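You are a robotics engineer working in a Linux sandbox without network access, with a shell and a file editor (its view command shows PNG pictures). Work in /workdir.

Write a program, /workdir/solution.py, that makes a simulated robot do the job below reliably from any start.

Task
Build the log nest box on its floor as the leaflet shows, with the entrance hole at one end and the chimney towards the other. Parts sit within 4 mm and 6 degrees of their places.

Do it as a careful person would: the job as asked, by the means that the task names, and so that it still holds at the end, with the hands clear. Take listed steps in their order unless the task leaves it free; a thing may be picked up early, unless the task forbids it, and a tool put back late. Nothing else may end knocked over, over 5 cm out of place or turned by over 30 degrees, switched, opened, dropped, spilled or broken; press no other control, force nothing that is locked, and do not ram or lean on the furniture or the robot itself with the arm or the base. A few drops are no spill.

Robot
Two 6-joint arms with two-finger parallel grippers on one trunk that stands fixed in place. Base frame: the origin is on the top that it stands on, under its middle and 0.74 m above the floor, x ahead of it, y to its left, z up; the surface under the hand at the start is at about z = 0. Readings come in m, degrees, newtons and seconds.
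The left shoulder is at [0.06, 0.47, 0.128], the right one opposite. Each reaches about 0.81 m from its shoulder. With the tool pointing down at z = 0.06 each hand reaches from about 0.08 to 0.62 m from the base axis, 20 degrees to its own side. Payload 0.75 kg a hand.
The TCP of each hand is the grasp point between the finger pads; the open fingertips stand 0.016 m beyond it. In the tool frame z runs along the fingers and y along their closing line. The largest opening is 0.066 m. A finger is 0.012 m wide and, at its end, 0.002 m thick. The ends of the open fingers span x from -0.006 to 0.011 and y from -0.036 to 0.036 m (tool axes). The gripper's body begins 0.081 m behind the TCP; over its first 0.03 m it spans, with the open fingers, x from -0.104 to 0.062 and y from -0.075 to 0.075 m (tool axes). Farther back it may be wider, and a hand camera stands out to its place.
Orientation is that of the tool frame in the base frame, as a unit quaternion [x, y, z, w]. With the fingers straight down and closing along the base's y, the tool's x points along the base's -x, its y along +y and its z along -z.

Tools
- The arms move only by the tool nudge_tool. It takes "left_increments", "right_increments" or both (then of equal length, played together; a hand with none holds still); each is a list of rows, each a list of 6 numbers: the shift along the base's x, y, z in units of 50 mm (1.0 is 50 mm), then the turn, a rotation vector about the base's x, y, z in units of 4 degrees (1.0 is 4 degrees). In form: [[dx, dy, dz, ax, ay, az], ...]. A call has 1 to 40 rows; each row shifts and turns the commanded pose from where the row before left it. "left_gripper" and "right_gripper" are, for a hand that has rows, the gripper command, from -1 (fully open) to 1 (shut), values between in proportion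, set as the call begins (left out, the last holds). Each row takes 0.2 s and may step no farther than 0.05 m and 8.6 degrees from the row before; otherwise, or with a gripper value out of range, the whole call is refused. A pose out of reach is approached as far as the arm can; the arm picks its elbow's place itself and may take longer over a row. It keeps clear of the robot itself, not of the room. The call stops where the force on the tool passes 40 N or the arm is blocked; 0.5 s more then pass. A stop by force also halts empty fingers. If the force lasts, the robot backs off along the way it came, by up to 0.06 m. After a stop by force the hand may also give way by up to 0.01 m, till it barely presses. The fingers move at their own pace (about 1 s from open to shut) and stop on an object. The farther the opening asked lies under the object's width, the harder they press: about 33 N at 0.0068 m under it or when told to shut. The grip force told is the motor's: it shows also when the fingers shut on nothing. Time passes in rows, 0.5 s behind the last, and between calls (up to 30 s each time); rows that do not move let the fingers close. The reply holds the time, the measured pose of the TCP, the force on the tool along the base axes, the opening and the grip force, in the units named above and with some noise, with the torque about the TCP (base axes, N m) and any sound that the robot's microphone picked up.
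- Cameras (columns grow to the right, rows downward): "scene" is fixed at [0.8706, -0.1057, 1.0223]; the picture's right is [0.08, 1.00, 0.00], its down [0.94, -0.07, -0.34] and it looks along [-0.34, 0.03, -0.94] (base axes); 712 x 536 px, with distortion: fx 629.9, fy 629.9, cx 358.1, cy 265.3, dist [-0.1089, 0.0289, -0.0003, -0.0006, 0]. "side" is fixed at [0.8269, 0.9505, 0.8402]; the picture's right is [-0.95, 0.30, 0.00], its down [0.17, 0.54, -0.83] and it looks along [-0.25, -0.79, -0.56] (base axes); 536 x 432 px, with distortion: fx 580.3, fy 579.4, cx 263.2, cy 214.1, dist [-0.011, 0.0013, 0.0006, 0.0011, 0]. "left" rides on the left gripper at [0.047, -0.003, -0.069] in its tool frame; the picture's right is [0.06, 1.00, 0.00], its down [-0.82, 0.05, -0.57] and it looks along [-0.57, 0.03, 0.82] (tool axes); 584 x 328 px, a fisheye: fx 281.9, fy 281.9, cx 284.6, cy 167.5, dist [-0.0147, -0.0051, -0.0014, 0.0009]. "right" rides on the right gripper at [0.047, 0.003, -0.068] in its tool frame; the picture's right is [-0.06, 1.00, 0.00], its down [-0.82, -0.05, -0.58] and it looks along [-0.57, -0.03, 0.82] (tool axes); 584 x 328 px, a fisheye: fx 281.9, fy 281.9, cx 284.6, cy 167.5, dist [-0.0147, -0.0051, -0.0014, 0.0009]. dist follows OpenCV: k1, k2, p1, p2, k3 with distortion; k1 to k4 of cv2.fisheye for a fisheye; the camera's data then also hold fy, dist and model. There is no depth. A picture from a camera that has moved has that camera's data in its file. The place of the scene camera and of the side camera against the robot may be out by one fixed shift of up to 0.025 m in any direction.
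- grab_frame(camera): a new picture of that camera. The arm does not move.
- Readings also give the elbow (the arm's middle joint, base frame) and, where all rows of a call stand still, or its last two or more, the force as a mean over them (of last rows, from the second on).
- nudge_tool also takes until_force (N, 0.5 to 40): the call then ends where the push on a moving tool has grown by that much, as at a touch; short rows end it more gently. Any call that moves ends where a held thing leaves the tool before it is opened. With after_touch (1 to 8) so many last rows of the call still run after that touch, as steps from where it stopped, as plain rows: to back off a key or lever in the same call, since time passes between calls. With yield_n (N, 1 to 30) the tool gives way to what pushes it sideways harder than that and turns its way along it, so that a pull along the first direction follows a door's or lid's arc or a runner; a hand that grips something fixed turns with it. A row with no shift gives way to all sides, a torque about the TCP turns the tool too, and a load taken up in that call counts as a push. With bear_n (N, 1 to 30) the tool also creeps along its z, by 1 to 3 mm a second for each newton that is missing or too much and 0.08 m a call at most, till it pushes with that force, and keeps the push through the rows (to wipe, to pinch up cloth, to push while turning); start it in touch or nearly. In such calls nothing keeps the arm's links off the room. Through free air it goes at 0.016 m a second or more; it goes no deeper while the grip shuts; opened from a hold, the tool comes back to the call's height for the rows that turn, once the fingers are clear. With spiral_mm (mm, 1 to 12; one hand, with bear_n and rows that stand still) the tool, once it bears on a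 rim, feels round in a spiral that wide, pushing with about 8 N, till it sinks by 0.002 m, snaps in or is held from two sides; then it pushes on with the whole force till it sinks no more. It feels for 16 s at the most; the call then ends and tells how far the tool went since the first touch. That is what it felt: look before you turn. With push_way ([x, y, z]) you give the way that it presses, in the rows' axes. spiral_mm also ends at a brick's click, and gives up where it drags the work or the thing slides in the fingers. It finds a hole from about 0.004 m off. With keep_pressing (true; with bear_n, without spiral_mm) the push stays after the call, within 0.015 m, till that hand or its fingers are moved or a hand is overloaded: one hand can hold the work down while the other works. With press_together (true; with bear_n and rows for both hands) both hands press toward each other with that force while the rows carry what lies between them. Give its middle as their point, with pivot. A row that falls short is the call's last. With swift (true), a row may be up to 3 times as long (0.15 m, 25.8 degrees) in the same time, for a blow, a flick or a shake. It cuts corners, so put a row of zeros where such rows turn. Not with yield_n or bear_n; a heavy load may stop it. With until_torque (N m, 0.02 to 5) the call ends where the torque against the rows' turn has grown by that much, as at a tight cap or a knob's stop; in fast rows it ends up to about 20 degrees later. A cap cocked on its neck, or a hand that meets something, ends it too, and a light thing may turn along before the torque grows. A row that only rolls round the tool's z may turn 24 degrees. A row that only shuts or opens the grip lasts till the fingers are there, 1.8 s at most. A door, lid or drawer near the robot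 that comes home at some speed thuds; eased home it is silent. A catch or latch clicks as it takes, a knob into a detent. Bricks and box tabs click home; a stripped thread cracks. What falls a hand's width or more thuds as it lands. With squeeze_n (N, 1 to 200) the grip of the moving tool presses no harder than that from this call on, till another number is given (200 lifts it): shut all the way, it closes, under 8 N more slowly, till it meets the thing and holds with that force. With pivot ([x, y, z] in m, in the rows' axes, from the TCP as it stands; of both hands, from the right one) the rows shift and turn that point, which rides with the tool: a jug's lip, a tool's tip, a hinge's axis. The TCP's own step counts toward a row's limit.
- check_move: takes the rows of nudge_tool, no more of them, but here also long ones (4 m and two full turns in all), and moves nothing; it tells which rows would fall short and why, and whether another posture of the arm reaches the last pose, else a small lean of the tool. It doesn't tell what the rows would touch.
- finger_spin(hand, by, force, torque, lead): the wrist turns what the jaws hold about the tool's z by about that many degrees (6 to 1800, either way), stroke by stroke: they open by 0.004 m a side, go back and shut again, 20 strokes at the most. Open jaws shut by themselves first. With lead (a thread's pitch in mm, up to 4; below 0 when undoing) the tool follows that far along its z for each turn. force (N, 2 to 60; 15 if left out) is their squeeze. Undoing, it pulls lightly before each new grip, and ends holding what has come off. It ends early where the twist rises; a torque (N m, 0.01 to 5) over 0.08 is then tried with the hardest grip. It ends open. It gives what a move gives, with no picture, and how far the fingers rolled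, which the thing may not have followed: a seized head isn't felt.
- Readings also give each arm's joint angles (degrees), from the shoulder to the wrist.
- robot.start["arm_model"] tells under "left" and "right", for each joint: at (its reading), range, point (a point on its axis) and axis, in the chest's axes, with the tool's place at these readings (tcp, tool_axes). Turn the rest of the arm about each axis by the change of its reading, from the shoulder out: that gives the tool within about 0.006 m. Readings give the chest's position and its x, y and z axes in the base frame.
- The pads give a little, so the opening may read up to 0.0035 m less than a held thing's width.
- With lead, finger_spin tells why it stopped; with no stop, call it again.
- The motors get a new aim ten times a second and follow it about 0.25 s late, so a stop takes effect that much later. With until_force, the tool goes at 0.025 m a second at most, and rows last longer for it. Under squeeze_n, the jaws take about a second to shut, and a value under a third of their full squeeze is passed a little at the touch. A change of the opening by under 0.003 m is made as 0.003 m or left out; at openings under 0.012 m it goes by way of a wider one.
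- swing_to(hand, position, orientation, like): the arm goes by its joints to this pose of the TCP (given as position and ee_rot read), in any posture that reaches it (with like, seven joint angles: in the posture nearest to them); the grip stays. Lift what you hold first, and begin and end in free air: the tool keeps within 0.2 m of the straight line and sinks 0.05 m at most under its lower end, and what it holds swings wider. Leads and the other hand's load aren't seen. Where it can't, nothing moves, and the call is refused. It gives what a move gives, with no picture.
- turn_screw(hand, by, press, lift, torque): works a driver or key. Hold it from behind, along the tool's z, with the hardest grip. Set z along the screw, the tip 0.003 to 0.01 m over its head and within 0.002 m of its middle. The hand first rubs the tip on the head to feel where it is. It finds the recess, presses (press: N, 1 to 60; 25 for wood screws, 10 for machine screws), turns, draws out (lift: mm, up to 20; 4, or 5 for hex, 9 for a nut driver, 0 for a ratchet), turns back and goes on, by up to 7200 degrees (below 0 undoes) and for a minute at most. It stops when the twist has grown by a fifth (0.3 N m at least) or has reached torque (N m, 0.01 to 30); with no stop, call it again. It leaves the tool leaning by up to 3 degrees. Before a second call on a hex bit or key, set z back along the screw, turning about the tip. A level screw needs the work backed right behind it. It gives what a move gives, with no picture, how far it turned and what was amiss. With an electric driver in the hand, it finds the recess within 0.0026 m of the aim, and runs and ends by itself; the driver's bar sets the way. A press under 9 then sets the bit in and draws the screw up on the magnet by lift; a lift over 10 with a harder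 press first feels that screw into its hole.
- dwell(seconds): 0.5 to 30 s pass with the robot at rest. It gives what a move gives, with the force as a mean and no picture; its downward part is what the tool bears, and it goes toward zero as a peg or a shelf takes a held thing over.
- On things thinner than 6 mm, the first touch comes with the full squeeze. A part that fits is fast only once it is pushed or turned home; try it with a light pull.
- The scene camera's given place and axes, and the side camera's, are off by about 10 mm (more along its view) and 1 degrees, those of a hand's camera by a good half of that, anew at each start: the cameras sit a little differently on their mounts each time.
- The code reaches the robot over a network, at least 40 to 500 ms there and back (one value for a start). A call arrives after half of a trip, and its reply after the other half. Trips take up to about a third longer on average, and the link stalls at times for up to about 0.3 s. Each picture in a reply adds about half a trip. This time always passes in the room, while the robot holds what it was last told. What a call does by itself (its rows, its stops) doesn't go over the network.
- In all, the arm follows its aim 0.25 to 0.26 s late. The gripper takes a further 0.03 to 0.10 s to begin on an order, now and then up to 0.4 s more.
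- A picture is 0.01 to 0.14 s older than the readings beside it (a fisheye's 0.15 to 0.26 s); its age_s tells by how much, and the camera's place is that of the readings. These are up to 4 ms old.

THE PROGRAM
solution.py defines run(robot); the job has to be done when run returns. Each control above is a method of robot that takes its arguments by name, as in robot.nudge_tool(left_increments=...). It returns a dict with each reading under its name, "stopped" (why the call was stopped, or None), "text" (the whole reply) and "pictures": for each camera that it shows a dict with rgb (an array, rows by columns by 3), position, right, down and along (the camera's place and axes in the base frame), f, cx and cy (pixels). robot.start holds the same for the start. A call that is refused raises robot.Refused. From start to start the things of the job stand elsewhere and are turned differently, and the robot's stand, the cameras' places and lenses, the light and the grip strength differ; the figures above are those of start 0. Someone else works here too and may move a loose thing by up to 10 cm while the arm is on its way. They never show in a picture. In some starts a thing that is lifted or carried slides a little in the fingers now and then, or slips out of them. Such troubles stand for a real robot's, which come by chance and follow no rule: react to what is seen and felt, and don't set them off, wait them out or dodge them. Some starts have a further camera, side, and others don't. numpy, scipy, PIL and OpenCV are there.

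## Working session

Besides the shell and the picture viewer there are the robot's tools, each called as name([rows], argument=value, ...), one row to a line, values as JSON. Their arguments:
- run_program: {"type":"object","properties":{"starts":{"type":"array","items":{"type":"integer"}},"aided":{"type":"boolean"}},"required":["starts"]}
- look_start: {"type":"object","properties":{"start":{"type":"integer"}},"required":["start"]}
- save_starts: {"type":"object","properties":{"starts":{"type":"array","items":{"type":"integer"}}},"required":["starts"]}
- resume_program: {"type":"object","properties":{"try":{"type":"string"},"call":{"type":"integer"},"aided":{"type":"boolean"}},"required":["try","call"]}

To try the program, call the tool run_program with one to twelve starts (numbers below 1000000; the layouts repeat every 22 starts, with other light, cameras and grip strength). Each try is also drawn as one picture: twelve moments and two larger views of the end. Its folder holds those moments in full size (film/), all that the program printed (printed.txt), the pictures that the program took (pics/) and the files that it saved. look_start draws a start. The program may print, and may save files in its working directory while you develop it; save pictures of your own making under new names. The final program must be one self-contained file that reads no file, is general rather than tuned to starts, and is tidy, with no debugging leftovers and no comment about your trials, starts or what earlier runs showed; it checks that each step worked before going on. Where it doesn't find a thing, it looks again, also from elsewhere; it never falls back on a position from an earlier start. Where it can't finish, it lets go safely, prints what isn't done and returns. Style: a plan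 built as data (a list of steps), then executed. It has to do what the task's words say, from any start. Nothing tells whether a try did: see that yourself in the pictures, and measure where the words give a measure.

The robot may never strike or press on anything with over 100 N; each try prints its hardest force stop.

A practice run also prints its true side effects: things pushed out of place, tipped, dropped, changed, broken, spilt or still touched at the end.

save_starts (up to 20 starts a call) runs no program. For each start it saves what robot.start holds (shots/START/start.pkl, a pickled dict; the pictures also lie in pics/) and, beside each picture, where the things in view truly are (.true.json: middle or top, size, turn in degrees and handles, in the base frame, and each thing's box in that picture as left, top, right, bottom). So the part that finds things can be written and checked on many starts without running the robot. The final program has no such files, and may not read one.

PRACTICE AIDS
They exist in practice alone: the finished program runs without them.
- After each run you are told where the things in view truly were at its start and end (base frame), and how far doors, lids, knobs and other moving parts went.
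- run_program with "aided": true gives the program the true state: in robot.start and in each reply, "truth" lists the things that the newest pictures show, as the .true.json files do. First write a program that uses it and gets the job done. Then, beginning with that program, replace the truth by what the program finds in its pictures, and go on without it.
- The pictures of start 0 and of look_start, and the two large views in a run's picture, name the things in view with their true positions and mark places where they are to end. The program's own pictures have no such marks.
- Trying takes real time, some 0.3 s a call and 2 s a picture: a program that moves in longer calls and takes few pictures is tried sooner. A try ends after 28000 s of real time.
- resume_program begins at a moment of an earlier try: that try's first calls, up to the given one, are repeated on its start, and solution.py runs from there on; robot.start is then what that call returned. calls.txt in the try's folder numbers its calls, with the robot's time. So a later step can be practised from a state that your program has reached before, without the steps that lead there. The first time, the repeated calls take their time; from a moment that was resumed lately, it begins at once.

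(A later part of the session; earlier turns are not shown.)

run_program(starts=[155,156,157,158,159,160,161,162,163,164,165], aided=false)

```text
start 155: the program ran to its end; ended at 1163 s after 650 calls; force stops 0; side effects: none; picture: runs/024_start155/film.png
truly, at the start (base frame, m): nest box floor middle [0.44, -0.07, 0.027], turned 90.0 degrees; notched log middle [0.572, -0.215, 0.024], turned -180.0 degrees; notched log middle [0.572, -0.268, 0.024], turned -180.0 degrees; notched log middle [0.572, -0.321, 0.024], turned -180.0 degrees; notched log middle [0.609, -0.388, 0.024], turned 177.0 degrees; notched log middle [0.572, -0.427, 0.024], turned -180.0 degrees; notched log middle [0.572, -0.48, 0.024], turned -180.0 degrees; notched log middle [0.455, -0.295, 0.024], turned 90.0 degrees; notched log middle [0.415, -0.327, 0.024], turned -91.0 degrees; notched log middle [0.64, -0.07, 0.024], turned 90.0 degrees; notched log middle [0.585, -0.07, 0.024], turned 90.0 degrees; notched log middle [0.64, 0.13, 0.024], turned 90.0 degrees; notched log middle [0.43, 0.067, 0.024], turned -180.0 degrees; entrance gable middle [0.553, 0.275, 0.05], turned -92.0 degrees; plain gable middle [0.35, -0.295, 0.05], turned 90.0 degrees; ridge pole middle [0.43, 0.122, 0.02], turned 90.0 degrees
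truly, at the end (base frame, m): nest box floor middle [0.44, -0.07, 0.027], turned 90.0 degrees; notched log middle [0.441, -0.126, 0.054], turned 180.0 degrees; notched log middle [0.385, -0.07, 0.066], turned -90.0 degrees; notched log middle [0.441, -0.014, 0.078], turned 180.0 degrees; notched log middle [0.496, -0.07, 0.09], turned -90.0 degrees; notched log middle [0.384, -0.07, 0.09], turned -90.0 degrees; notched log middle [0.44, -0.126, 0.101], turned 180.0 degrees; notched log middle [0.497, -0.07, 0.066], turned 90.0 degrees; notched log middle [0.44, -0.126, 0.078], turned 180.0 degrees; notched log middle [0.441, -0.014, 0.054], turned 180.0 degrees; notched log middle [0.385, -0.07, 0.042], turned 90.0 degrees; notched log middle [0.44, -0.014, 0.101], turned 0.0 degrees; notched log middle [0.497, -0.07, 0.042], turned 90.0 degrees; entrance gable middle [0.496, -0.07, 0.14], turned -90.0 degrees; plain gable middle [0.383, -0.07, 0.14], turned 90.0 degrees; ridge pole middle [0.44, -0.071, 0.169], turned -90.0 degrees
Stage 7: the left arm was stopped: stopped in row 7 (left hand): the held thing left the tool; the commanded pose is now the measured one.
Stage 7: the fingers met something on their way to the log.
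The nest box is built. No part is seen more than 1.6 mm beside its place.

start 156: the program ran to its end; ended at 1369 s after 690 calls; force stops 0; side effects: none; picture: runs/024_start156/film.png
truly, at the start (base frame, m): nest box floor middle [0.428, -0.069, 0.027], turned 179.0 degrees; notched log middle [0.572, -0.215, 0.024], turned 180.0 degrees; notched log middle [0.572, -0.268, 0.024], turned 180.0 degrees; notched log middle [0.572, -0.321, 0.024], turned 180.0 degrees; notched log middle [0.572, -0.374, 0.024], turned 180.0 degrees; notched log middle [0.572, -0.427, 0.024], turned 180.0 degrees; notched log middle [0.572, -0.48, 0.024], turned 180.0 degrees; notched log middle [0.455, -0.295, 0.024], turned 90.0 degrees; notched log middle [0.403, -0.295, 0.024], turned 90.0 degrees; notched log middle [0.64, -0.07, 0.024], turned 90.0 degrees; notched log middle [0.585, -0.07, 0.024], turned 90.0 degrees; notched log middle [0.64, 0.13, 0.024], turned 90.0 degrees; notched log middle [0.43, 0.067, 0.024], turned 180.0 degrees; entrance gable middle [0.585, 0.13, 0.05], turned 90.0 degrees; plain gable middle [0.35, -0.295, 0.05], turned 90.0 degrees; ridge pole middle [0.43, 0.122, 0.02], turned 90.0 degrees
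truly, at the end (base frame, m): nest box floor middle [0.428, -0.068, 0.027], turned 179.0 degrees; notched log middle [0.373, -0.067, 0.054], turned -91.0 degrees; notched log middle [0.373, -0.067, 0.078], turned -91.0 degrees; notched log middle [0.485, -0.069, 0.078], turned -91.0 degrees; notched log middle [0.428, -0.124, 0.09], turned 179.0 degrees; notched log middle [0.429, -0.012, 0.09], turned 179.0 degrees; notched log middle [0.373, -0.067, 0.101], turned -91.0 degrees; notched log middle [0.43, -0.011, 0.066], turned 179.0 degrees; notched log middle [0.428, -0.123, 0.066], turned -1.0 degrees; notched log middle [0.485, -0.068, 0.054], turned 89.0 degrees; notched log middle [0.43, -0.012, 0.042], turned -1.0 degrees; notched log middle [0.485, -0.069, 0.101], turned 89.0 degrees; notched log middle [0.427, -0.124, 0.042], turned 179.0 degrees; entrance gable middle [0.427, -0.124, 0.14], turned 179.0 degrees; plain gable middle [0.429, -0.011, 0.14], turned -1.0 degrees; ridge pole middle [0.428, -0.068, 0.169], turned -1.0 degrees
The nest box is built. No part is seen more than 1.7 mm beside its place.

start 157: the program ran to its end; ended at 1001 s after 580 calls; force stops 0; side effects: none; picture: runs/024_start157/film.png
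truly, at the start (base frame, m): nest box floor middle [0.439, -0.069, 0.027], turned 91.0 degrees; notched log middle [0.574, -0.211, 0.024], turned -179.0 degrees; notched log middle [0.575, -0.264, 0.024], turned -179.0 degrees; notched log middle [0.576, -0.317, 0.024], turned -179.0 degrees; notched log middle [0.577, -0.37, 0.024], turned -179.0 degrees; notched log middle [0.578, -0.423, 0.024], turned -179.0 degrees; notched log middle [0.579, -0.476, 0.024], turned -179.0 degrees; notched log middle [0.458, -0.294, 0.024], turned 91.0 degrees; notched log middle [0.406, -0.295, 0.024], turned 91.0 degrees; notched log middle [0.639, -0.065, 0.024], turned 91.0 degrees; notched log middle [0.584, -0.066, 0.024], turned 91.0 degrees; notched log middle [0.635, 0.135, 0.024], turned 91.0 degrees; notched log middle [0.426, 0.068, 0.024], turned -179.0 degrees; entrance gable middle [0.564, 0.312, 0.05], turned -77.0 degrees; plain gable middle [0.3, -0.36, 0.046], turned -151.0 degrees; ridge pole middle [0.425, 0.123, 0.02], turned 91.0 degrees
truly, at the end (base frame, m): nest box floor middle [0.439, -0.069, 0.027], turned 91.0 degrees; notched log middle [0.441, -0.124, 0.054], turned -179.0 degrees; notched log middle [0.441, -0.125, 0.078], turned -179.0 degrees; notched log middle [0.496, -0.068, 0.09], turned -89.0 degrees; notched log middle [0.384, -0.07, 0.09], turned -89.0 degrees; notched log middle [0.441, -0.125, 0.101], turned -179.0 degrees; notched log middle [0.439, -0.013, 0.101], turned -179.0 degrees; notched log middle [0.496, -0.067, 0.066], turned -89.0 degrees; notched log middle [0.384, -0.07, 0.066], turned 91.0 degrees; notched log middle [0.438, -0.013, 0.054], turned -179.0 degrees; notched log middle [0.384, -0.07, 0.042],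 turned 91.0 degrees; notched log middle [0.439, -0.013, 0.078], turned -179.0 degrees; notched log middle [0.496, -0.068, 0.042], turned 91.0 degrees; entrance gable middle [0.496, -0.069, 0.14], turned -89.0 degrees; plain gable middle [0.384, -0.07, 0.14], turned -89.0 degrees; ridge pole middle [0.439, -0.07, 0.169], turned -89.0 degrees
The nest box is built. No part is seen more than 2.7 mm beside its place.

start 158: the program ran to its end; ended at 1212 s after 683 calls; force stops 0; side effects: none; picture: runs/024_start158/film.png
truly, at the start (base frame, m): nest box floor middle [0.44, -0.07, 0.027], turned 90.0 degrees; notched log middle [0.572, -0.215, 0.024], turned -180.0 degrees; notched log middle [0.572, -0.268, 0.024], turned -180.0 degrees; notched log middle [0.572, -0.321, 0.024], turned -180.0 degrees; notched log middle [0.572, -0.374, 0.024], turned -180.0 degrees; notched log middle [0.572, -0.427, 0.024], turned -180.0 degrees; notched log middle [0.572, -0.48, 0.024], turned -180.0 degrees; notched log middle [0.446, -0.284, 0.024], turned -92.0 degrees; notched log middle [0.403, -0.295, 0.024], turned 90.0 degrees; notched log middle [0.64, -0.07, 0.024], turned 90.0 degrees; notched log middle [0.585, -0.07, 0.024], turned 90.0 degrees; notched log middle [0.64, 0.13, 0.024], turned 90.0 degrees; notched log middle [0.43, 0.067, 0.024], turned -180.0 degrees; entrance gable middle [0.57, 0.152, 0.05], turned -76.0 degrees; plain gable middle [0.35, -0.295, 0.05], turned 90.0 degrees; ridge pole middle [0.43, 0.122, 0.02], turned 90.0 degrees
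truly, at the end (base frame, m): nest box floor middle [0.44, -0.07, 0.027], turned 90.0 degrees; notched log middle [0.441, -0.126, 0.054], turned 180.0 degrees; notched log middle [0.441, -0.125, 0.078], turned 180.0 degrees; notched log middle [0.441, -0.013, 0.078], turned 0.0 degrees; notched log middle [0.386, -0.069, 0.09], turned -90.0 degrees; notched log middle [0.441, -0.125, 0.101], turned 180.0 degrees; notched log middle [0.441, -0.013, 0.101], turned 0.0 degrees; notched log middle [0.497, -0.07, 0.066], turned 90.0 degrees; notched log middle [0.385, -0.07, 0.066], turned -90.0 degrees; notched log middle [0.441, -0.014, 0.054], turned 180.0 degrees; notched log middle [0.385, -0.07, 0.042], turned 90.0 degrees; notched log middle [0.497, -0.069, 0.09], turned 90.0 degrees; notched log middle [0.497, -0.07, 0.042], turned 90.0 degrees; entrance gable middle [0.497, -0.07, 0.14], turned -90.0 degrees; plain gable middle [0.385, -0.07, 0.14], turned 90.0 degrees; ridge pole middle [0.44, -0.07, 0.169], turned -90.0 degrees
The nest box is built. No part is seen more than 2.3 mm beside its place.

start 159: the program ran to its end; ended at 1096 s after 643 calls; force stops 0; side effects: none; picture: runs/024_start159/film.png
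truly, at the start (base frame, m): nest box floor middle [0.44, -0.07, 0.027], turned 90.0 degrees; notched log middle [0.572, -0.215, 0.024], turned -180.0 degrees; notched log middle [0.572, -0.268, 0.024], turned -180.0 degrees; notched log middle [0.572, -0.321, 0.024], turned -180.0 degrees; notched log middle [0.572, -0.374, 0.024], turned -180.0 degrees; notched log middle [0.506, -0.424, 0.024], turned -180.0 degrees; notched log middle [0.572, -0.48, 0.024], turned -180.0 degrees; notched log middle [0.455, -0.295, 0.024], turned 90.0 degrees; notched log middle [0.403, -0.295, 0.024], turned 90.0 degrees; notched log middle [0.64, -0.07, 0.024], turned 90.0 degrees; notched log middle [0.585, -0.07, 0.024], turned 90.0 degrees; notched log middle [0.64, 0.13, 0.024], turned 90.0 degrees; notched log middle [0.441, 0.065, 0.024], turned 174.0 degrees; entrance gable middle [0.558, 0.153, 0.05], turned -85.0 degrees; plain gable middle [0.35, -0.295, 0.05], turned 90.0 degrees; ridge pole middle [0.43, 0.122, 0.02], turned 90.0 degrees
truly, at the end (base frame, m): nest box floor middle [0.44, -0.07, 0.027], turned 90.0 degrees; notched log middle [0.441, -0.126, 0.054], turned 180.0 degrees; notched log middle [0.442, -0.125, 0.078], turned -180.0 degrees; notched log middle [0.497, -0.069, 0.09], turned -90.0 degrees; notched log middle [0.385, -0.069, 0.09], turned -90.0 degrees; notched log middle [0.441, -0.125, 0.101], turned -180.0 degrees; notched log middle [0.441, -0.013, 0.101], turned -180.0 degrees; notched log middle [0.497, -0.07, 0.066], turned 90.0 degrees; notched log middle [0.385, -0.07, 0.066], turned 90.0 degrees; notched log middle [0.441, -0.014, 0.054], turned 180.0 degrees; notched log middle [0.385, -0.069, 0.042], turned 90.0 degrees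; notched log middle [0.442, -0.013, 0.078], turned 180.0 degrees; notched log middle [0.497, -0.07, 0.042], turned 90.0 degrees; entrance gable middle [0.497, -0.069, 0.14], turned -90.0 degrees; plain gable middle [0.385, -0.069, 0.14], turned 90.0 degrees; ridge pole middle [0.441, -0.069, 0.169], turned -89.0 degrees
Stage 4: the log is not where it was.
The nest box is built. No part is seen more than 1.6 mm beside its place.

start 160: the program ran to its end; ended at 1045 s after 639 calls; force stops 0; side effects: none; picture: runs/024_start160/film.png
truly, at the start (base frame, m): nest box floor middle [0.435, -0.077, 0.027], turned 91.0 degrees; notched log middle [0.57, -0.22, 0.024], turned -179.0 degrees; notched log middle [0.571, -0.273, 0.024], turned -179.0 degrees; notched log middle [0.571, -0.326, 0.024], turned -179.0 degrees; notched log middle [0.593, -0.379, 0.024], turned -167.0 degrees; notched log middle [0.573, -0.432, 0.024], turned -179.0 degrees; notched log middle [0.565, -0.476, 0.024], turned -179.0 degrees; notched log middle [0.454, -0.302, 0.024], turned 91.0 degrees; notched log middle [0.402, -0.303, 0.024], turned 91.0 degrees; notched log middle [0.635, -0.074, 0.024], turned 91.0 degrees; notched log middle [0.58, -0.075, 0.024], turned 91.0 degrees; notched log middle [0.632, 0.126, 0.024], turned 91.0 degrees; notched log middle [0.423, 0.059, 0.024], turned -179.0 degrees; entrance gable middle [0.577, 0.125, 0.05], turned 91.0 degrees; plain gable middle [0.331, -0.352, 0.05], turned -88.0 degrees; ridge pole middle [0.422, 0.114, 0.02], turned 91.0 degrees
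truly, at the end (base frame, m): nest box floor middle [0.436, -0.077, 0.027], turned 91.0 degrees; notched log middle [0.438, -0.132, 0.054], turned -179.0 degrees; notched log middle [0.438, -0.133, 0.078], turned -179.0 degrees; notched log middle [0.493, -0.076, 0.09], turned -89.0 degrees; notched log middle [0.381, -0.077, 0.09], turned -89.0 degrees; notched log middle [0.438, -0.133, 0.101], turned -179.0 degrees; notched log middle [0.436, -0.021, 0.101], turned -179.0 degrees; notched log middle [0.492, -0.075, 0.066], turned 91.0 degrees; notched log middle [0.381, -0.077, 0.066], turned 91.0 degrees; notched log middle [0.435, -0.02, 0.054], turned -179.0 degrees; notched log middle [0.38, -0.078, 0.042], turned 91.0 degrees; notched log middle [0.435, -0.021, 0.078], turned 1.0 degrees; notched log middle [0.492, -0.076, 0.042], turned 91.0 degrees; entrance gable middle [0.493, -0.076, 0.14], turned 91.0 degrees; plain gable middle [0.381, -0.078, 0.14], turned -89.0 degrees; ridge pole middle [0.436, -0.077, 0.169], turned -89.0 degrees
The nest box is built. No part is seen more than 2.0 mm beside its place.

start 161: the program ran to its end; ended at 1251 s after 698 calls; force stops 0; side effects: none; picture: runs/024_start161/film.png
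truly, at the start (base frame, m): nest box floor middle [0.44, -0.07, 0.027], turned 90.0 degrees; notched log middle [0.572, -0.215, 0.024], turned 180.0 degrees; notched log middle [0.572, -0.268, 0.024], turned 180.0 degrees; notched log middle [0.572, -0.321, 0.024], turned 180.0 degrees; notched log middle [0.572, -0.374, 0.024], turned 180.0 degrees; notched log middle [0.572, -0.427, 0.024], turned 180.0 degrees; notched log middle [0.572, -0.48, 0.024], turned 180.0 degrees; notched log middle [0.455, -0.295, 0.024], turned 90.0 degrees; notched log middle [0.403, -0.295, 0.024], turned 90.0 degrees; notched log middle [0.659, -0.099, 0.024], turned 87.0 degrees; notched log middle [0.585, -0.07, 0.024], turned 90.0 degrees; notched log middle [0.64, 0.13, 0.024], turned 90.0 degrees; notched log middle [0.43, 0.067, 0.024], turned 180.0 degrees; entrance gable middle [0.585, 0.13, 0.05], turned 90.0 degrees; plain gable middle [0.35, -0.295, 0.05], turned 90.0 degrees; ridge pole middle [0.43, 0.122, 0.02], turned 90.0 degrees
truly, at the end (base frame, m): nest box floor middle [0.441, -0.07, 0.027], turned 90.0 degrees; notched log middle [0.441, -0.125, 0.054], turned 180.0 degrees; notched log middle [0.441, -0.126, 0.078], turned -180.0 degrees; notched log middle [0.44, -0.014, 0.078], turned 180.0 degrees; notched log middle [0.497, -0.07, 0.09], turned -90.0 degrees; notched log middle [0.385, -0.07, 0.09], turned -90.0 degrees; notched log middle [0.442, -0.126, 0.101], turned -180.0 degrees; notched log middle [0.497, -0.069, 0.066], turned -90.0 degrees; notched log middle [0.385, -0.069, 0.066], turned 90.0 degrees; notched log middle [0.441, -0.013, 0.054], turned 0.0 degrees; notched log middle [0.385, -0.069, 0.042], turned 90.0 degrees; notched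 log middle [0.441, -0.014, 0.101], turned 180.0 degrees; notched log middle [0.497, -0.069, 0.042], turned 90.0 degrees; entrance gable middle [0.498, -0.071, 0.14], turned 90.0 degrees; plain gable middle [0.385, -0.07, 0.14], turned 90.0 degrees; ridge pole middle [0.44, -0.071, 0.169], turned -90.0 degrees
Stage 2: the right arm was stopped: stopped in row 7 (right hand): the held thing left the tool; the commanded pose is now the measured one.
Stage 2: the fingers met something on their way to the log.
Stage 3: the log is not where it was.
The nest box is built. No part is seen more than 2.6 mm beside its place.

start 162: the program ran to its end; ended at 1247 s after 560 calls; force stops 0; side effects: none; picture: runs/024_start162/film.png
truly, at the start (base frame, m): nest box floor middle [0.44, -0.07, 0.027], turned 90.0 degrees; notched log middle [0.572, -0.215, 0.024], turned 180.0 degrees; notched log middle [0.572, -0.268, 0.024], turned 180.0 degrees; notched log middle [0.572, -0.321, 0.024], turned 180.0 degrees; notched log middle [0.572, -0.374, 0.024], turned 180.0 degrees; notched log middle [0.558, -0.411, 0.024], turned -1.0 degrees; notched log middle [0.607, -0.455, 0.024], turned 178.0 degrees; notched log middle [0.462, -0.276, 0.024], turned 90.0 degrees; notched log middle [0.403, -0.295, 0.024], turned 90.0 degrees; notched log middle [0.64, -0.07, 0.024], turned 90.0 degrees; notched log middle [0.585, -0.07, 0.024], turned 90.0 degrees; notched log middle [0.64, 0.13, 0.024], turned 90.0 degrees; notched log middle [0.43, 0.067, 0.024], turned 180.0 degrees; entrance gable middle [0.585, 0.13, 0.05], turned 90.0 degrees; plain gable middle [0.35, -0.295, 0.05], turned 90.0 degrees; ridge pole middle [0.43, 0.122, 0.02],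 turned 90.0 degrees
truly, at the end (base frame, m): nest box floor middle [0.44, -0.07, 0.027], turned 90.0 degrees; notched log middle [0.441, -0.125, 0.054], turned 180.0 degrees; notched log middle [0.442, -0.126, 0.078], turned 180.0 degrees; notched log middle [0.442, -0.014, 0.078], turned 0.0 degrees; notched log middle [0.498, -0.071, 0.09], turned -90.0 degrees; notched log middle [0.386, -0.071, 0.09], turned 90.0 degrees; notched log middle [0.441, -0.126, 0.101], turned 180.0 degrees; notched log middle [0.498, -0.07, 0.066], turned 90.0 degrees; notched log middle [0.386, -0.07, 0.066], turned 90.0 degrees; notched log middle [0.441, -0.013, 0.054], turned 180.0 degrees; notched log middle [0.385, -0.069, 0.042], turned 90.0 degrees; notched log middle [0.442, -0.014, 0.101], turned 180.0 degrees; notched log middle [0.497, -0.07, 0.042], turned 90.0 degrees; entrance gable middle [0.497, -0.07, 0.14], turned 90.0 degrees; plain gable middle [0.386, -0.07, 0.14], turned 90.0 degrees; ridge pole middle [0.412, 0.045, 0.02], turned 96.0 degrees
Stage 8: the right arm was stopped: stopped in row 5 (right hand): the held thing left the tool; the commanded pose is now the measured one.
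Stage 9: the ridge pole is not where it was.
Stage 9: no ridge pole can be brought to its place.
Stage 9: no ridge pole can be brought to its place.
Stage 9: no ridge pole can be brought to its place.
Stage 9: no ridge pole can be brought to its place.
Stage 9: no ridge pole can be brought to its place.
Stage 9: no ridge pole can be brought to its place.
Stage 9: no ridge pole can be brought to its place.
Stage 9: no ridge pole can be brought to its place.
Stage 9: no ridge pole can be brought to its place.
Stage 9: no ridge pole can be brought to its place.
Stage 9: no ridge pole can be brought to its place.
Not done: the ridge pole of stage 9.
Not done: the roof of stage 10.
Not done: the chimney of stage 11.

start 163: the program ran to its end; ended at 1134 s after 618 calls; force stops 0; side effects: none; picture: runs/024_start163/film.png
truly, at the start (base frame, m): nest box floor middle [0.44, -0.07, 0.027], turned 90.0 degrees; notched log middle [0.572, -0.215, 0.024], turned 180.0 degrees; notched log middle [0.572, -0.268, 0.024], turned 180.0 degrees; notched log middle [0.572, -0.321, 0.024], turned 180.0 degrees; notched log middle [0.572, -0.374, 0.024], turned 180.0 degrees; notched log middle [0.543, -0.422, 0.024], turned -172.0 degrees; notched log middle [0.572, -0.48, 0.024], turned 180.0 degrees; notched log middle [0.455, -0.295, 0.024], turned 90.0 degrees; notched log middle [0.403, -0.295, 0.024], turned 90.0 degrees; notched log middle [0.64, -0.07, 0.024], turned 90.0 degrees; notched log middle [0.585, -0.07, 0.024], turned 90.0 degrees; notched log middle [0.64, 0.13, 0.024], turned 90.0 degrees; notched log middle [0.43, 0.067, 0.024], turned 180.0 degrees; entrance gable middle [0.585, 0.13, 0.05], turned 90.0 degrees; plain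 gable middle [0.335, -0.385, 0.05], turned -82.0 degrees; ridge pole middle [0.43, 0.122, 0.02], turned 90.0 degrees
truly, at the end (base frame, m): nest box floor middle [0.44, -0.07, 0.027], turned 90.0 degrees; notched log middle [0.441, -0.125, 0.054], turned 180.0 degrees; notched log middle [0.441, -0.125, 0.078], turned 180.0 degrees; notched log middle [0.441, -0.013, 0.078], turned 0.0 degrees; notched log middle [0.497, -0.07, 0.09], turned -90.0 degrees; notched log middle [0.385, -0.069, 0.09], turned -90.0 degrees; notched log middle [0.441, -0.014, 0.101], turned 0.0 degrees; notched log middle [0.497, -0.069, 0.066], turned 90.0 degrees; notched log middle [0.385, -0.069, 0.066], turned 90.0 degrees; notched log middle [0.441, -0.013, 0.054], turned 180.0 degrees; notched log middle [0.384, -0.07, 0.042], turned 90.0 degrees; notched log middle [0.44, -0.126, 0.101], turned 0.0 degrees; notched log middle [0.497, -0.07, 0.042], turned 90.0 degrees; entrance gable middle [0.496, -0.069, 0.14], turned 90.0 degrees; plain gable middle [0.384, -0.069, 0.14], turned -90.0 degrees; ridge pole middle [0.439, -0.069, 0.169], turned -90.0 degrees
The nest box is built. No part is seen more than 2.2 mm beside its place.

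start 164: the program ran to its end; ended at 1046 s after 642 calls; force stops 0; side effects: none; picture: runs/024_start164/film.png
truly, at the start (base frame, m): nest box floor middle [0.44, -0.07, 0.027], turned 90.0 degrees; notched log middle [0.572, -0.215, 0.024], turned -180.0 degrees; notched log middle [0.572, -0.268, 0.024], turned -180.0 degrees; notched log middle [0.572, -0.321, 0.024], turned -180.0 degrees; notched log middle [0.572, -0.374, 0.024], turned -180.0 degrees; notched log middle [0.572, -0.427, 0.024], turned -180.0 degrees; notched log middle [0.572, -0.48, 0.024], turned -180.0 degrees; notched log middle [0.455, -0.295, 0.024], turned 90.0 degrees; notched log middle [0.403, -0.295, 0.024], turned 90.0 degrees; notched log middle [0.64, -0.07, 0.024], turned 90.0 degrees; notched log middle [0.585, -0.07, 0.024], turned 90.0 degrees; notched log middle [0.64, 0.13, 0.024], turned 90.0 degrees; notched log middle [0.43, 0.067, 0.024], turned -180.0 degrees; entrance gable middle [0.587, 0.143, 0.05], turned 102.0 degrees; plain gable middle [0.35, -0.295, 0.05], turned 90.0 degrees; ridge pole middle [0.43, 0.122, 0.02], turned 90.0 degrees
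truly, at the end (base frame, m): nest box floor middle [0.44, -0.07, 0.027], turned 90.0 degrees; notched log middle [0.44, -0.126, 0.054], turned -180.0 degrees; notched log middle [0.441, -0.126, 0.078], turned -180.0 degrees; notched log middle [0.441, -0.014, 0.078], turned -180.0 degrees; notched log middle [0.497, -0.07, 0.09], turned -90.0 degrees; notched log middle [0.385, -0.07, 0.09], turned -90.0 degrees; notched log middle [0.441, -0.126, 0.101], turned -180.0 degrees; notched log middle [0.496, -0.069, 0.066], turned -90.0 degrees; notched log middle [0.384, -0.07, 0.066], turned 90.0 degrees; notched log middle [0.44, -0.013, 0.054], turned 180.0 degrees; notched log middle [0.384, -0.07, 0.042], turned 90.0 degrees; notched log middle [0.441, -0.014, 0.101], turned -180.0 degrees; notched log middle [0.496, -0.07, 0.042], turned 90.0 degrees; entrance gable middle [0.497, -0.071, 0.14], turned 90.0 degrees; plain gable middle [0.385, -0.071, 0.14], turned 90.0 degrees; ridge pole middle [0.44, -0.071, 0.169], turned -90.0 degrees
The nest box is built. No part is seen more than 1.5 mm beside its place.

start 165: the program ran to its end; ended at 918 s after 564 calls; force stops 0; side effects: none; picture: runs/024_start165/film.png
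truly, at the start (base frame, m): nest box floor middle [0.417, -0.065, 0.027], turned 1.0 degrees; notched log middle [0.572, -0.215, 0.024], turned -180.0 degrees; notched log middle [0.572, -0.268, 0.024], turned -180.0 degrees; notched log middle [0.572, -0.321, 0.024], turned -180.0 degrees; notched log middle [0.572, -0.374, 0.024], turned -180.0 degrees; notched log middle [0.572, -0.427, 0.024], turned -180.0 degrees; notched log middle [0.572, -0.48, 0.024], turned -180.0 degrees; notched log middle [0.455, -0.295, 0.024], turned 90.0 degrees; notched log middle [0.375, -0.323, 0.024], turned -104.0 degrees; notched log middle [0.64, -0.07, 0.024], turned 90.0 degrees; notched log middle [0.585, -0.07, 0.024], turned 90.0 degrees; notched log middle [0.64, 0.13, 0.024], turned 90.0 degrees; notched log middle [0.43, 0.067, 0.024], turned -180.0 degrees; entrance gable middle [0.585, 0.13, 0.05], turned 90.0 degrees; plain gable middle [0.292, -0.377, 0.038], turned 102.0 degrees; ridge pole middle [0.43, 0.122, 0.02], turned 90.0 degrees
truly, at the end (base frame, m): nest box floor middle [0.418, -0.065, 0.027], turned 1.0 degrees; notched log middle [0.363, -0.065, 0.054], turned -89.0 degrees; notched log middle [0.418, -0.008, 0.066], turned -179.0 degrees; notched log middle [0.475, -0.063, 0.078], turned -89.0 degrees; notched log middle [0.419, -0.12, 0.09], turned -179.0 degrees; notched log middle [0.417, -0.008, 0.09], turned -179.0 degrees; notched log middle [0.363, -0.065, 0.101], turned -89.0 degrees; notched log middle [0.419, -0.12, 0.066], turned 1.0 degrees; notched log middle [0.363, -0.065, 0.078], turned -89.0 degrees; notched log middle [0.475, -0.063, 0.054], turned 91.0 degrees; notched log middle [0.417, -0.008, 0.042], turned 1.0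 degrees; notched log middle [0.475, -0.063, 0.101], turned 91.0 degrees; notched log middle [0.419, -0.12, 0.042], turned -179.0 degrees; entrance gable middle [0.419, -0.12, 0.14], turned -179.0 degrees; plain gable middle [0.418, -0.008, 0.14], turned -179.0 degrees; ridge pole middle [0.418, -0.064, 0.169], turned 1.0 degrees
The nest box is built. No part is seen more than 1.7 mm beside its place.
```

```bash
cd /workdir; cp solution.py dev/solution_final_024.py; ls runs/024_start162 runs/024_start162/film | head -50; cat dev/ends.py; python3 dev/ends.py runs/024_*
```

```text
runs/024_start162:
calls.txt
film
film.png
pics
printed.txt
solution.py

runs/024_start162/film:
00_0s.png
01_362s.png
02_611s.png
03_722s.png
04_819s.png
05_932s.png
06_1021s.png
07_1125s.png
08_1185s.png
09_1207s.png
10_1234s.png
11_1247s.png
import sys,glob,cv2,json,numpy as np,re
ims=[]
for d in sys.argv[1:]:
    P=sorted(glob.glob(d+'/pics/*.png'),key=lambda p:int(re.search(r'pics/(\d+)',p).group(1)))
    sc=[p for p in P if 'scene' in p][-1]; im=cv2.imread(sc); j=json.load(open(sc[:-4]+'.json'))
    v=np.array([.44,-.07,.12])-np.array(j['position']); z=v@j['along']; u=j['cx']+j['f']*(v@j['right'])/z; w=j['cy']+j['f']*(v@j['down'])/z
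    r=int(j['f']*.17/z); c=cv2.getRectSubPix(im,(2*r,2*r),(float(u),float(w))); c=cv2.resize(c,(300,300),interpolation=cv2.INTER_CUBIC)
    cv2.putText(c,d.split('start')[-1],(4,20),0,.7,(0,255,255),2); ims.append(c)
while len(ims)%4: ims.append(ims[0]*0)
cv2.imwrite('v/a.png',np.vstack([np.hstack(ims[i:i+4]) for i in range(0,len(ims),4)]))
```

```bash
cd /workdir; cat src/g_routes.py
```

```text
# ---------------------------------------------------------------- choosing grasps and routes

@dataclass(eq=False)
class Grasp:
    """The tool's pose in the frame of the thing that it holds, before and after the pads have squared that thing."""
    T: np.ndarray
    squared: np.ndarray
    thickness: float
    cost: float


LENS = np.array([(47, 0, -69)]) * MM
LEANS, CROSSES, SIDES = range(-60, 61, 10), (0, -12, 12, -24, 24, -32, 32), (turn("x", 90), turn("x", -90))


def grasps(kind, spots, thickness, crosses=(0,), leans=LEANS, frames=(UPRIGHT,)):
    """Grasps at these spots (mm along, mm up) that lean along the thing or across it, and leave the camera its view."""
    made, off_centre = [], 10 if kind == "roof" else 30
    for frame, (along, up), about, lean, cross in itertools.product(frames, spots, (0, 180), leans, crosses):
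        spot = frame @ shift(along * MM, 0, max(up, abs(cross) / 6) * MM) @ turn("z", about)
        T, squared = (spot @ turn("x", tilt) @ turn("y", 180 - lean) @ pose(-PINCH) for tilt in (cross, 0))
        sight = SHAPES[kind].clearance(apply(squared, LENS), 35 * MM) / MM
        if sight > 18:
            cost = (along / off_centre) ** 2 + abs(cross) / 6 + (35 - sight) / 10
            made.append(Grasp(T, squared if cross else T, thickness * MM, cost))
    return made


def bar_grasps(kind, alongs, up, thickness):
    return (grasps(kind, [(along, up) for along in alongs], thickness, CROSSES)
            + grasps(kind, [(along, 0) for along in alongs], thickness, frames=SIDES))


def gable_grasps(kind):
    """By its faces, or between its foot and its slot if it lies flat."""
    flat = [shift(z=29.8 * MM) @ side for side in SIDES]
    return (grasps(kind, [(0, 53), (-24, 50), (24, 50), (-46, 34), (46, 34)], 22, CROSSES)
            + grasps(kind, [(0, 8.5)], 59.5, (0,), (-10, 0, 10), flat)
            + grasps(kind, [(0, 4)], 59.5, (-12, 12), (-10, 0, 10), flat))


GRASPS = {
    "log": bar_grasps("log", (0, -16, 16, -32, 32), 1.5, 22),
    "plain gable": gable_grasps("plain gable"),
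    "entrance gable": gable_grasps("entrance gable"),
    "ridge pole": bar_grasps("ridge pole", (0, -12, 12, -24, 24, -36, 36), 2.5, 16),
    "roof": grasps("roof", [(along, 82) for along in (0, -13, 13, -24, 24)], 28),
    "chimney": grasps("chimney", [(0, 0)], 25.5, leans=range(-180, 180, 10), frames=(UPRIGHT, turn("z", 90))),
}
APPROACH = 0, 15 * MM, 40 * MM
MEETING_POINTS = (0.33, 0.37, 0.41, 0.45), (-0.06, 0, 0.06), (0.2, 0.25, 0.29, 0.33)


def sideways(T):
    """Whether the fingers close along the z of the frame in which the tool has this pose."""
    return abs(T[2, 1]) > 0.6


def wrist_of(T):
    return apply(T, np.array([0, 0, -0.1]))


def cheapest(options, surcharge, most=7.0, patience=150):
    """The least costly of (cost, choice) pairs, once a surcharge that is slow to work out is added."""
    best = None
    for cost, choice in sorted(options, key=lambda option: option[0])[:patience]:
        if cost >= most:
            break
        total = cost + surcharge(choice)
        if total < most:
            most, best = total, choice
    return best


class Router:
    """Works out, for one thing and the places where it may go, how the hands can get it there."""

    def __init__(self, bench, thing, places=(), without=None):
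        self.bench, self.thing, self.places = bench, thing, places
        self.around = bench.lying(thing, without)
        self.grasps = GRASPS[thing.kind]
        self.known = {}

    @staticmethod
    def strain(arm, at, T, most_tilt=66):
        """The cost of the arm's posture when it holds the thing at that pose."""
        tool = at @ T
        tilt = np.arccos(np.clip(-tool[2, 2], -1, 1)) / DEG
        if tilt > most_tilt or sideways(tool) and most_tilt < 90:
            return np.inf
        return arm.strain(arm.joints_for(tool)) + 0.5 * (tilt / 55) ** 2

    def squeeze(self, arm, at, T, opening, ample=7 * MM):
        """The surcharge for how tightly the arm passes other things on its way down to the thing at that pose."""
        key = arm, at.tobytes(), T.tobytes(), opening
            things, board = self.around + [Thing(self.thing.kind, at)], self.bench.the("board")
            others = [other for other in self.around if other is not board]
            q, room = arm.posture(at @ T), 1.0
            for height in APPROACH:
                if room < 0.22:
                    break
                body = arm.body(arm.raised(q, height), opening)
                room = min(room, clearance(body[:2], others, ample) / ample,
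                           clearance(body[2:], things + [TABLE], 15 * MM) / (15 * MM))
            self.known[key] = np.inf if room < 0.22 else (1 / room - 1) ** 2 + (1 - room)

    def opening(self, arm, grasp):
        """The surcharge for taking the thing as it lies, and how wide to open for that."""
        options = [(min(grasp.thickness + spare * MM, FULL_WIDTH), cost)
                   for spare, cost in ((24, 0), (17, 0.2), (11, 0.7))]
        return min(((cost + self.squeeze(arm, self.thing.T, grasp.T, opening), opening) for opening, cost in options
                    if self.bench.headroom(self.thing.T @ grasp.T, opening) > 0.8 * MM), default=(np.inf, None))

    def reach(self, arm, T):
        return min(self.strain(arm, place, T) for place in self.places)

    def ends(self, arm, T, thickness):
        """The surcharge for setting the thing in its place with that grasp, and the place."""
        options = [(self.strain(arm, place, T), place) for place in self.places]
        ample = (16 if self.thing.kind == "ridge pole" else 7) * MM
        options = [(cost + self.squeeze(arm, place, T, thickness + 10 * MM, ample), place)
                   for cost, place in options if cost < np.inf]
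        return min(options, key=lambda option: option[0], default=(np.inf, None))

    def caution(self, arm, grasp):
        """The surcharge for a grasp that is like one with which the arm has failed to take the thing."""
        failed = [twins(thing.kind, np.eye(4)) @ other.T
                  for thing, hand, other in self.bench.failures if thing is self.thing and hand is arm]
        return sum(1.5 * np.exp(-(min(distance(grasp.T, T)[1] for T in alike) / 20) ** 2) for alike in failed)

    def takes(self):
        """The arms and grasps that reach the thing as it lies, with their costs; none if something lies on it."""
        if "takes" not in self.known:
            pinned = clearance([Thing(self.thing.kind, shift(z=rise * MM) @ self.thing.T) for rise in (8, 20, 40)],
                               [other for other in self.bench.loose() if other in self.around], MM) < -3 * MM
            options = [(grasp.cost + self.strain(arm, self.thing.T, grasp.T) + self.caution(arm, grasp), (arm, grasp))
                       for arm in self.bench.arms for grasp in self.grasps if not pinned]
            self.known["takes"] = [option for option in options if option[0] < np.inf]
        return self.known["takes"]

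    def receivers(self, arm, at_worst=np.inf):
        """The grasps from above, with the cost of reaching the place with them."""
        if (arm, at_worst) not in self.known:
            options = [(grasp.cost + min(at_worst, self.reach(arm, grasp.T)), grasp)
                       for grasp in self.grasps if grasp.T is grasp.squared and not sideways(grasp.T)]
            self.known[arm, at_worst] = [option for option in options if option[0] < np.inf]
        return self.known[arm, at_worst]

    def place_is_open(self):
        options = [(cost, (arm, grasp.T, grasp.thickness))
                   for arm in self.bench.arms for cost, grasp in self.receivers(arm)]
        return cheapest(options, lambda choice: self.ends(*choice)[0], 10) is not None

    def direct(self):
        """An arm and a grasp that serve both to take the thing and to set it in its place."""
        def surcharge(choice):
            arm, grasp = choice
            cost = self.opening(arm, grasp)[0]
            if cost == np.inf:
                return cost
            return cost + self.ends(arm, grasp.squared, grasp.thickness)[0] - self.reach(arm, grasp.squared)

        options = [(cost + self.reach(arm, grasp.squared), (arm, grasp)) for cost, (arm, grasp) in self.takes()]
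        return cheapest(options, surcharge, 6.5)

    def apart(self, T, thickness, grasp):
        """The surcharge for how near two hands come that hold the thing at once."""
        key = T.tobytes(), grasp
            gone = T @ shift(z=-30 * MM) if sideways(T) else shift(z=30 * MM) @ T
            pairs = [(gone, grasp.T)] + [(T, shift(z=rise * MM) @ grasp.T) for rise in (0, 28, 55)]
            openings = min(thickness + 20 * MM, FULL_WIDTH), grasp.thickness + 24 * MM
            room = min(clearance(*map(gripper, pair, openings), 25 * MM) for pair in pairs)
            self.known[key] = np.inf if room < 7 * MM else 0.6 * (25 * MM / room - 1) ** 2

    def taker(self, giver, T, thickness, most):
        """The cost and the grasp with which the other arm can take the thing over, to seat it or just to right it."""
        arm, at_worst = giver.other, 3 if sideways(T) else np.inf

        def surcharge(grasp):
            cost = self.apart(T, thickness, grasp)
            if cost == np.inf:
                return cost
            seating = min(at_worst, self.ends(arm, grasp.T, grasp.thickness)[0])
            return cost + seating - min(at_worst, self.reach(arm, grasp.T))

        facing = {grasp: cost + self.caution(arm, grasp) for cost, grasp in self.receivers(arm, at_worst)
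                  if np.linalg.norm(wrist_of(grasp.T) - wrist_of(T)) > 0.11}
        grasp = cheapest(zip(facing.values(), facing), surcharge, most, 40)
        return (np.inf, None) if grasp is None else (facing[grasp] + surcharge(grasp), grasp)

    def relay(self):
        """An arm and a grasp with which to take the thing so that the other arm can take it over."""
        def surcharge(choice):
            arm, grasp = choice
            cost = self.opening(arm, grasp)[0]
            return cost if cost == np.inf else cost + self.taker(arm, grasp.squared, grasp.thickness, 7)[0]

        options = [(cost, (arm, grasp)) for cost, (arm, grasp) in self.takes()
                   if sideways(grasp.T) or abs(wrist_of(grasp.T)[0]) > 55 * MM and self.receivers(arm.other)]
        return cheapest(options, surcharge, 12, 40)

    def any_grasp(self):
        return cheapest(self.takes(), lambda choice: self.opening(*choice)[0], 12, 400)

    def meeting(self, giver, grasp):
        """Where in the air the giver should hold the thing for the other arm."""
        taker, held = giver.other, inverse(giver.grip)
        between = shift(*-(apply(held, PINCH) + apply(grasp.T, PINCH)) / 2)
        options = []
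        for x, y, z, yaw in itertools.product(*MEETING_POINTS, range(0, 360, 15)):
            at = shift(x, y, z) @ turn("z", yaw) @ between
            cost = self.strain(giver, at, held, 110)
            options.append((cost + self.strain(taker, at, grasp.T) if cost < np.inf else cost, at))

        def surcharge(at):
            giving, taking = giver.body(giver.joints_for(at @ held)), taker.body(taker.joints_for(at @ grasp.T))
            room = min(clearance(giving + taking + [Thing(self.thing.kind, at)], self.around, 50 * MM),
                       clearance(giving[3:], taking, 50 * MM), clearance(giving, taking[3:], 50 * MM))
            return np.inf if room < 24 * MM else 2 * (1 - room / (50 * MM))

        return cheapest(options, surcharge, 10)

    def spot(self, arm, away_from=None):
        """A spot on or beside the board to put the thing down on, well within reach and with room all round."""
        board, held = self.bench.the("board"), inverse(arm.grip)
        rest = levelled(turn("z", -heading(self.thing.T)) @ pose(rotation=self.thing.T[:3, :3]))
        others = [other for other in self.around if other is not board]
        next_grasps = [(cost, hand, grasp) for hand in self.bench.arms if self.places
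                       for cost, grasp in sorted(self.receivers(hand), key=lambda option: option[0])[:8]]
        options = []
        xs, ys, far_edge = np.linspace(-0.14, 0.14, 8), np.linspace(-0.56, 0.56, 33), board.T[0, 3] + 0.17
        for x, y, yaw in itertools.product(xs, ys, range(0, 360, 30)):
            thing = Thing(self.thing.kind, board.T @ shift(x, y) @ turn("z", yaw) @ rest)
            reach = np.linalg.norm(thing.T[:3, 3] - arm.shoulder)
            if reach < 0.65 and lay(thing, board) and apply(thing.T, thing.shape.corners)[:, 0].max() < far_edge:
                near = 0 if away_from is None else 40 * max(0, 0.2 - np.linalg.norm(thing.middle - away_from))
                beside = abs(y) > board.shape.high[1]
                options.append((self.strain(arm, thing.T, held) + 8 * abs(reach - 0.45) + near + beside, thing))

        def surcharge(thing):
            room = clearance([thing], others, 60 * MM)
            if room < 10 * MM:
                return np.inf
            onward = min([self.strain(hand, thing.T, grasp.T) + cost for cost, hand, grasp in next_grasps] + [3])
            tight = min(9, self.squeeze(arm, thing.T, held, arm.thickness + 10 * MM))
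            return 5 * (1 - room / (60 * MM)) + tight + onward * bool(next_grasps)

        thing = cheapest(options, surcharge, 19, len(options))
        return thing and thing.T
```

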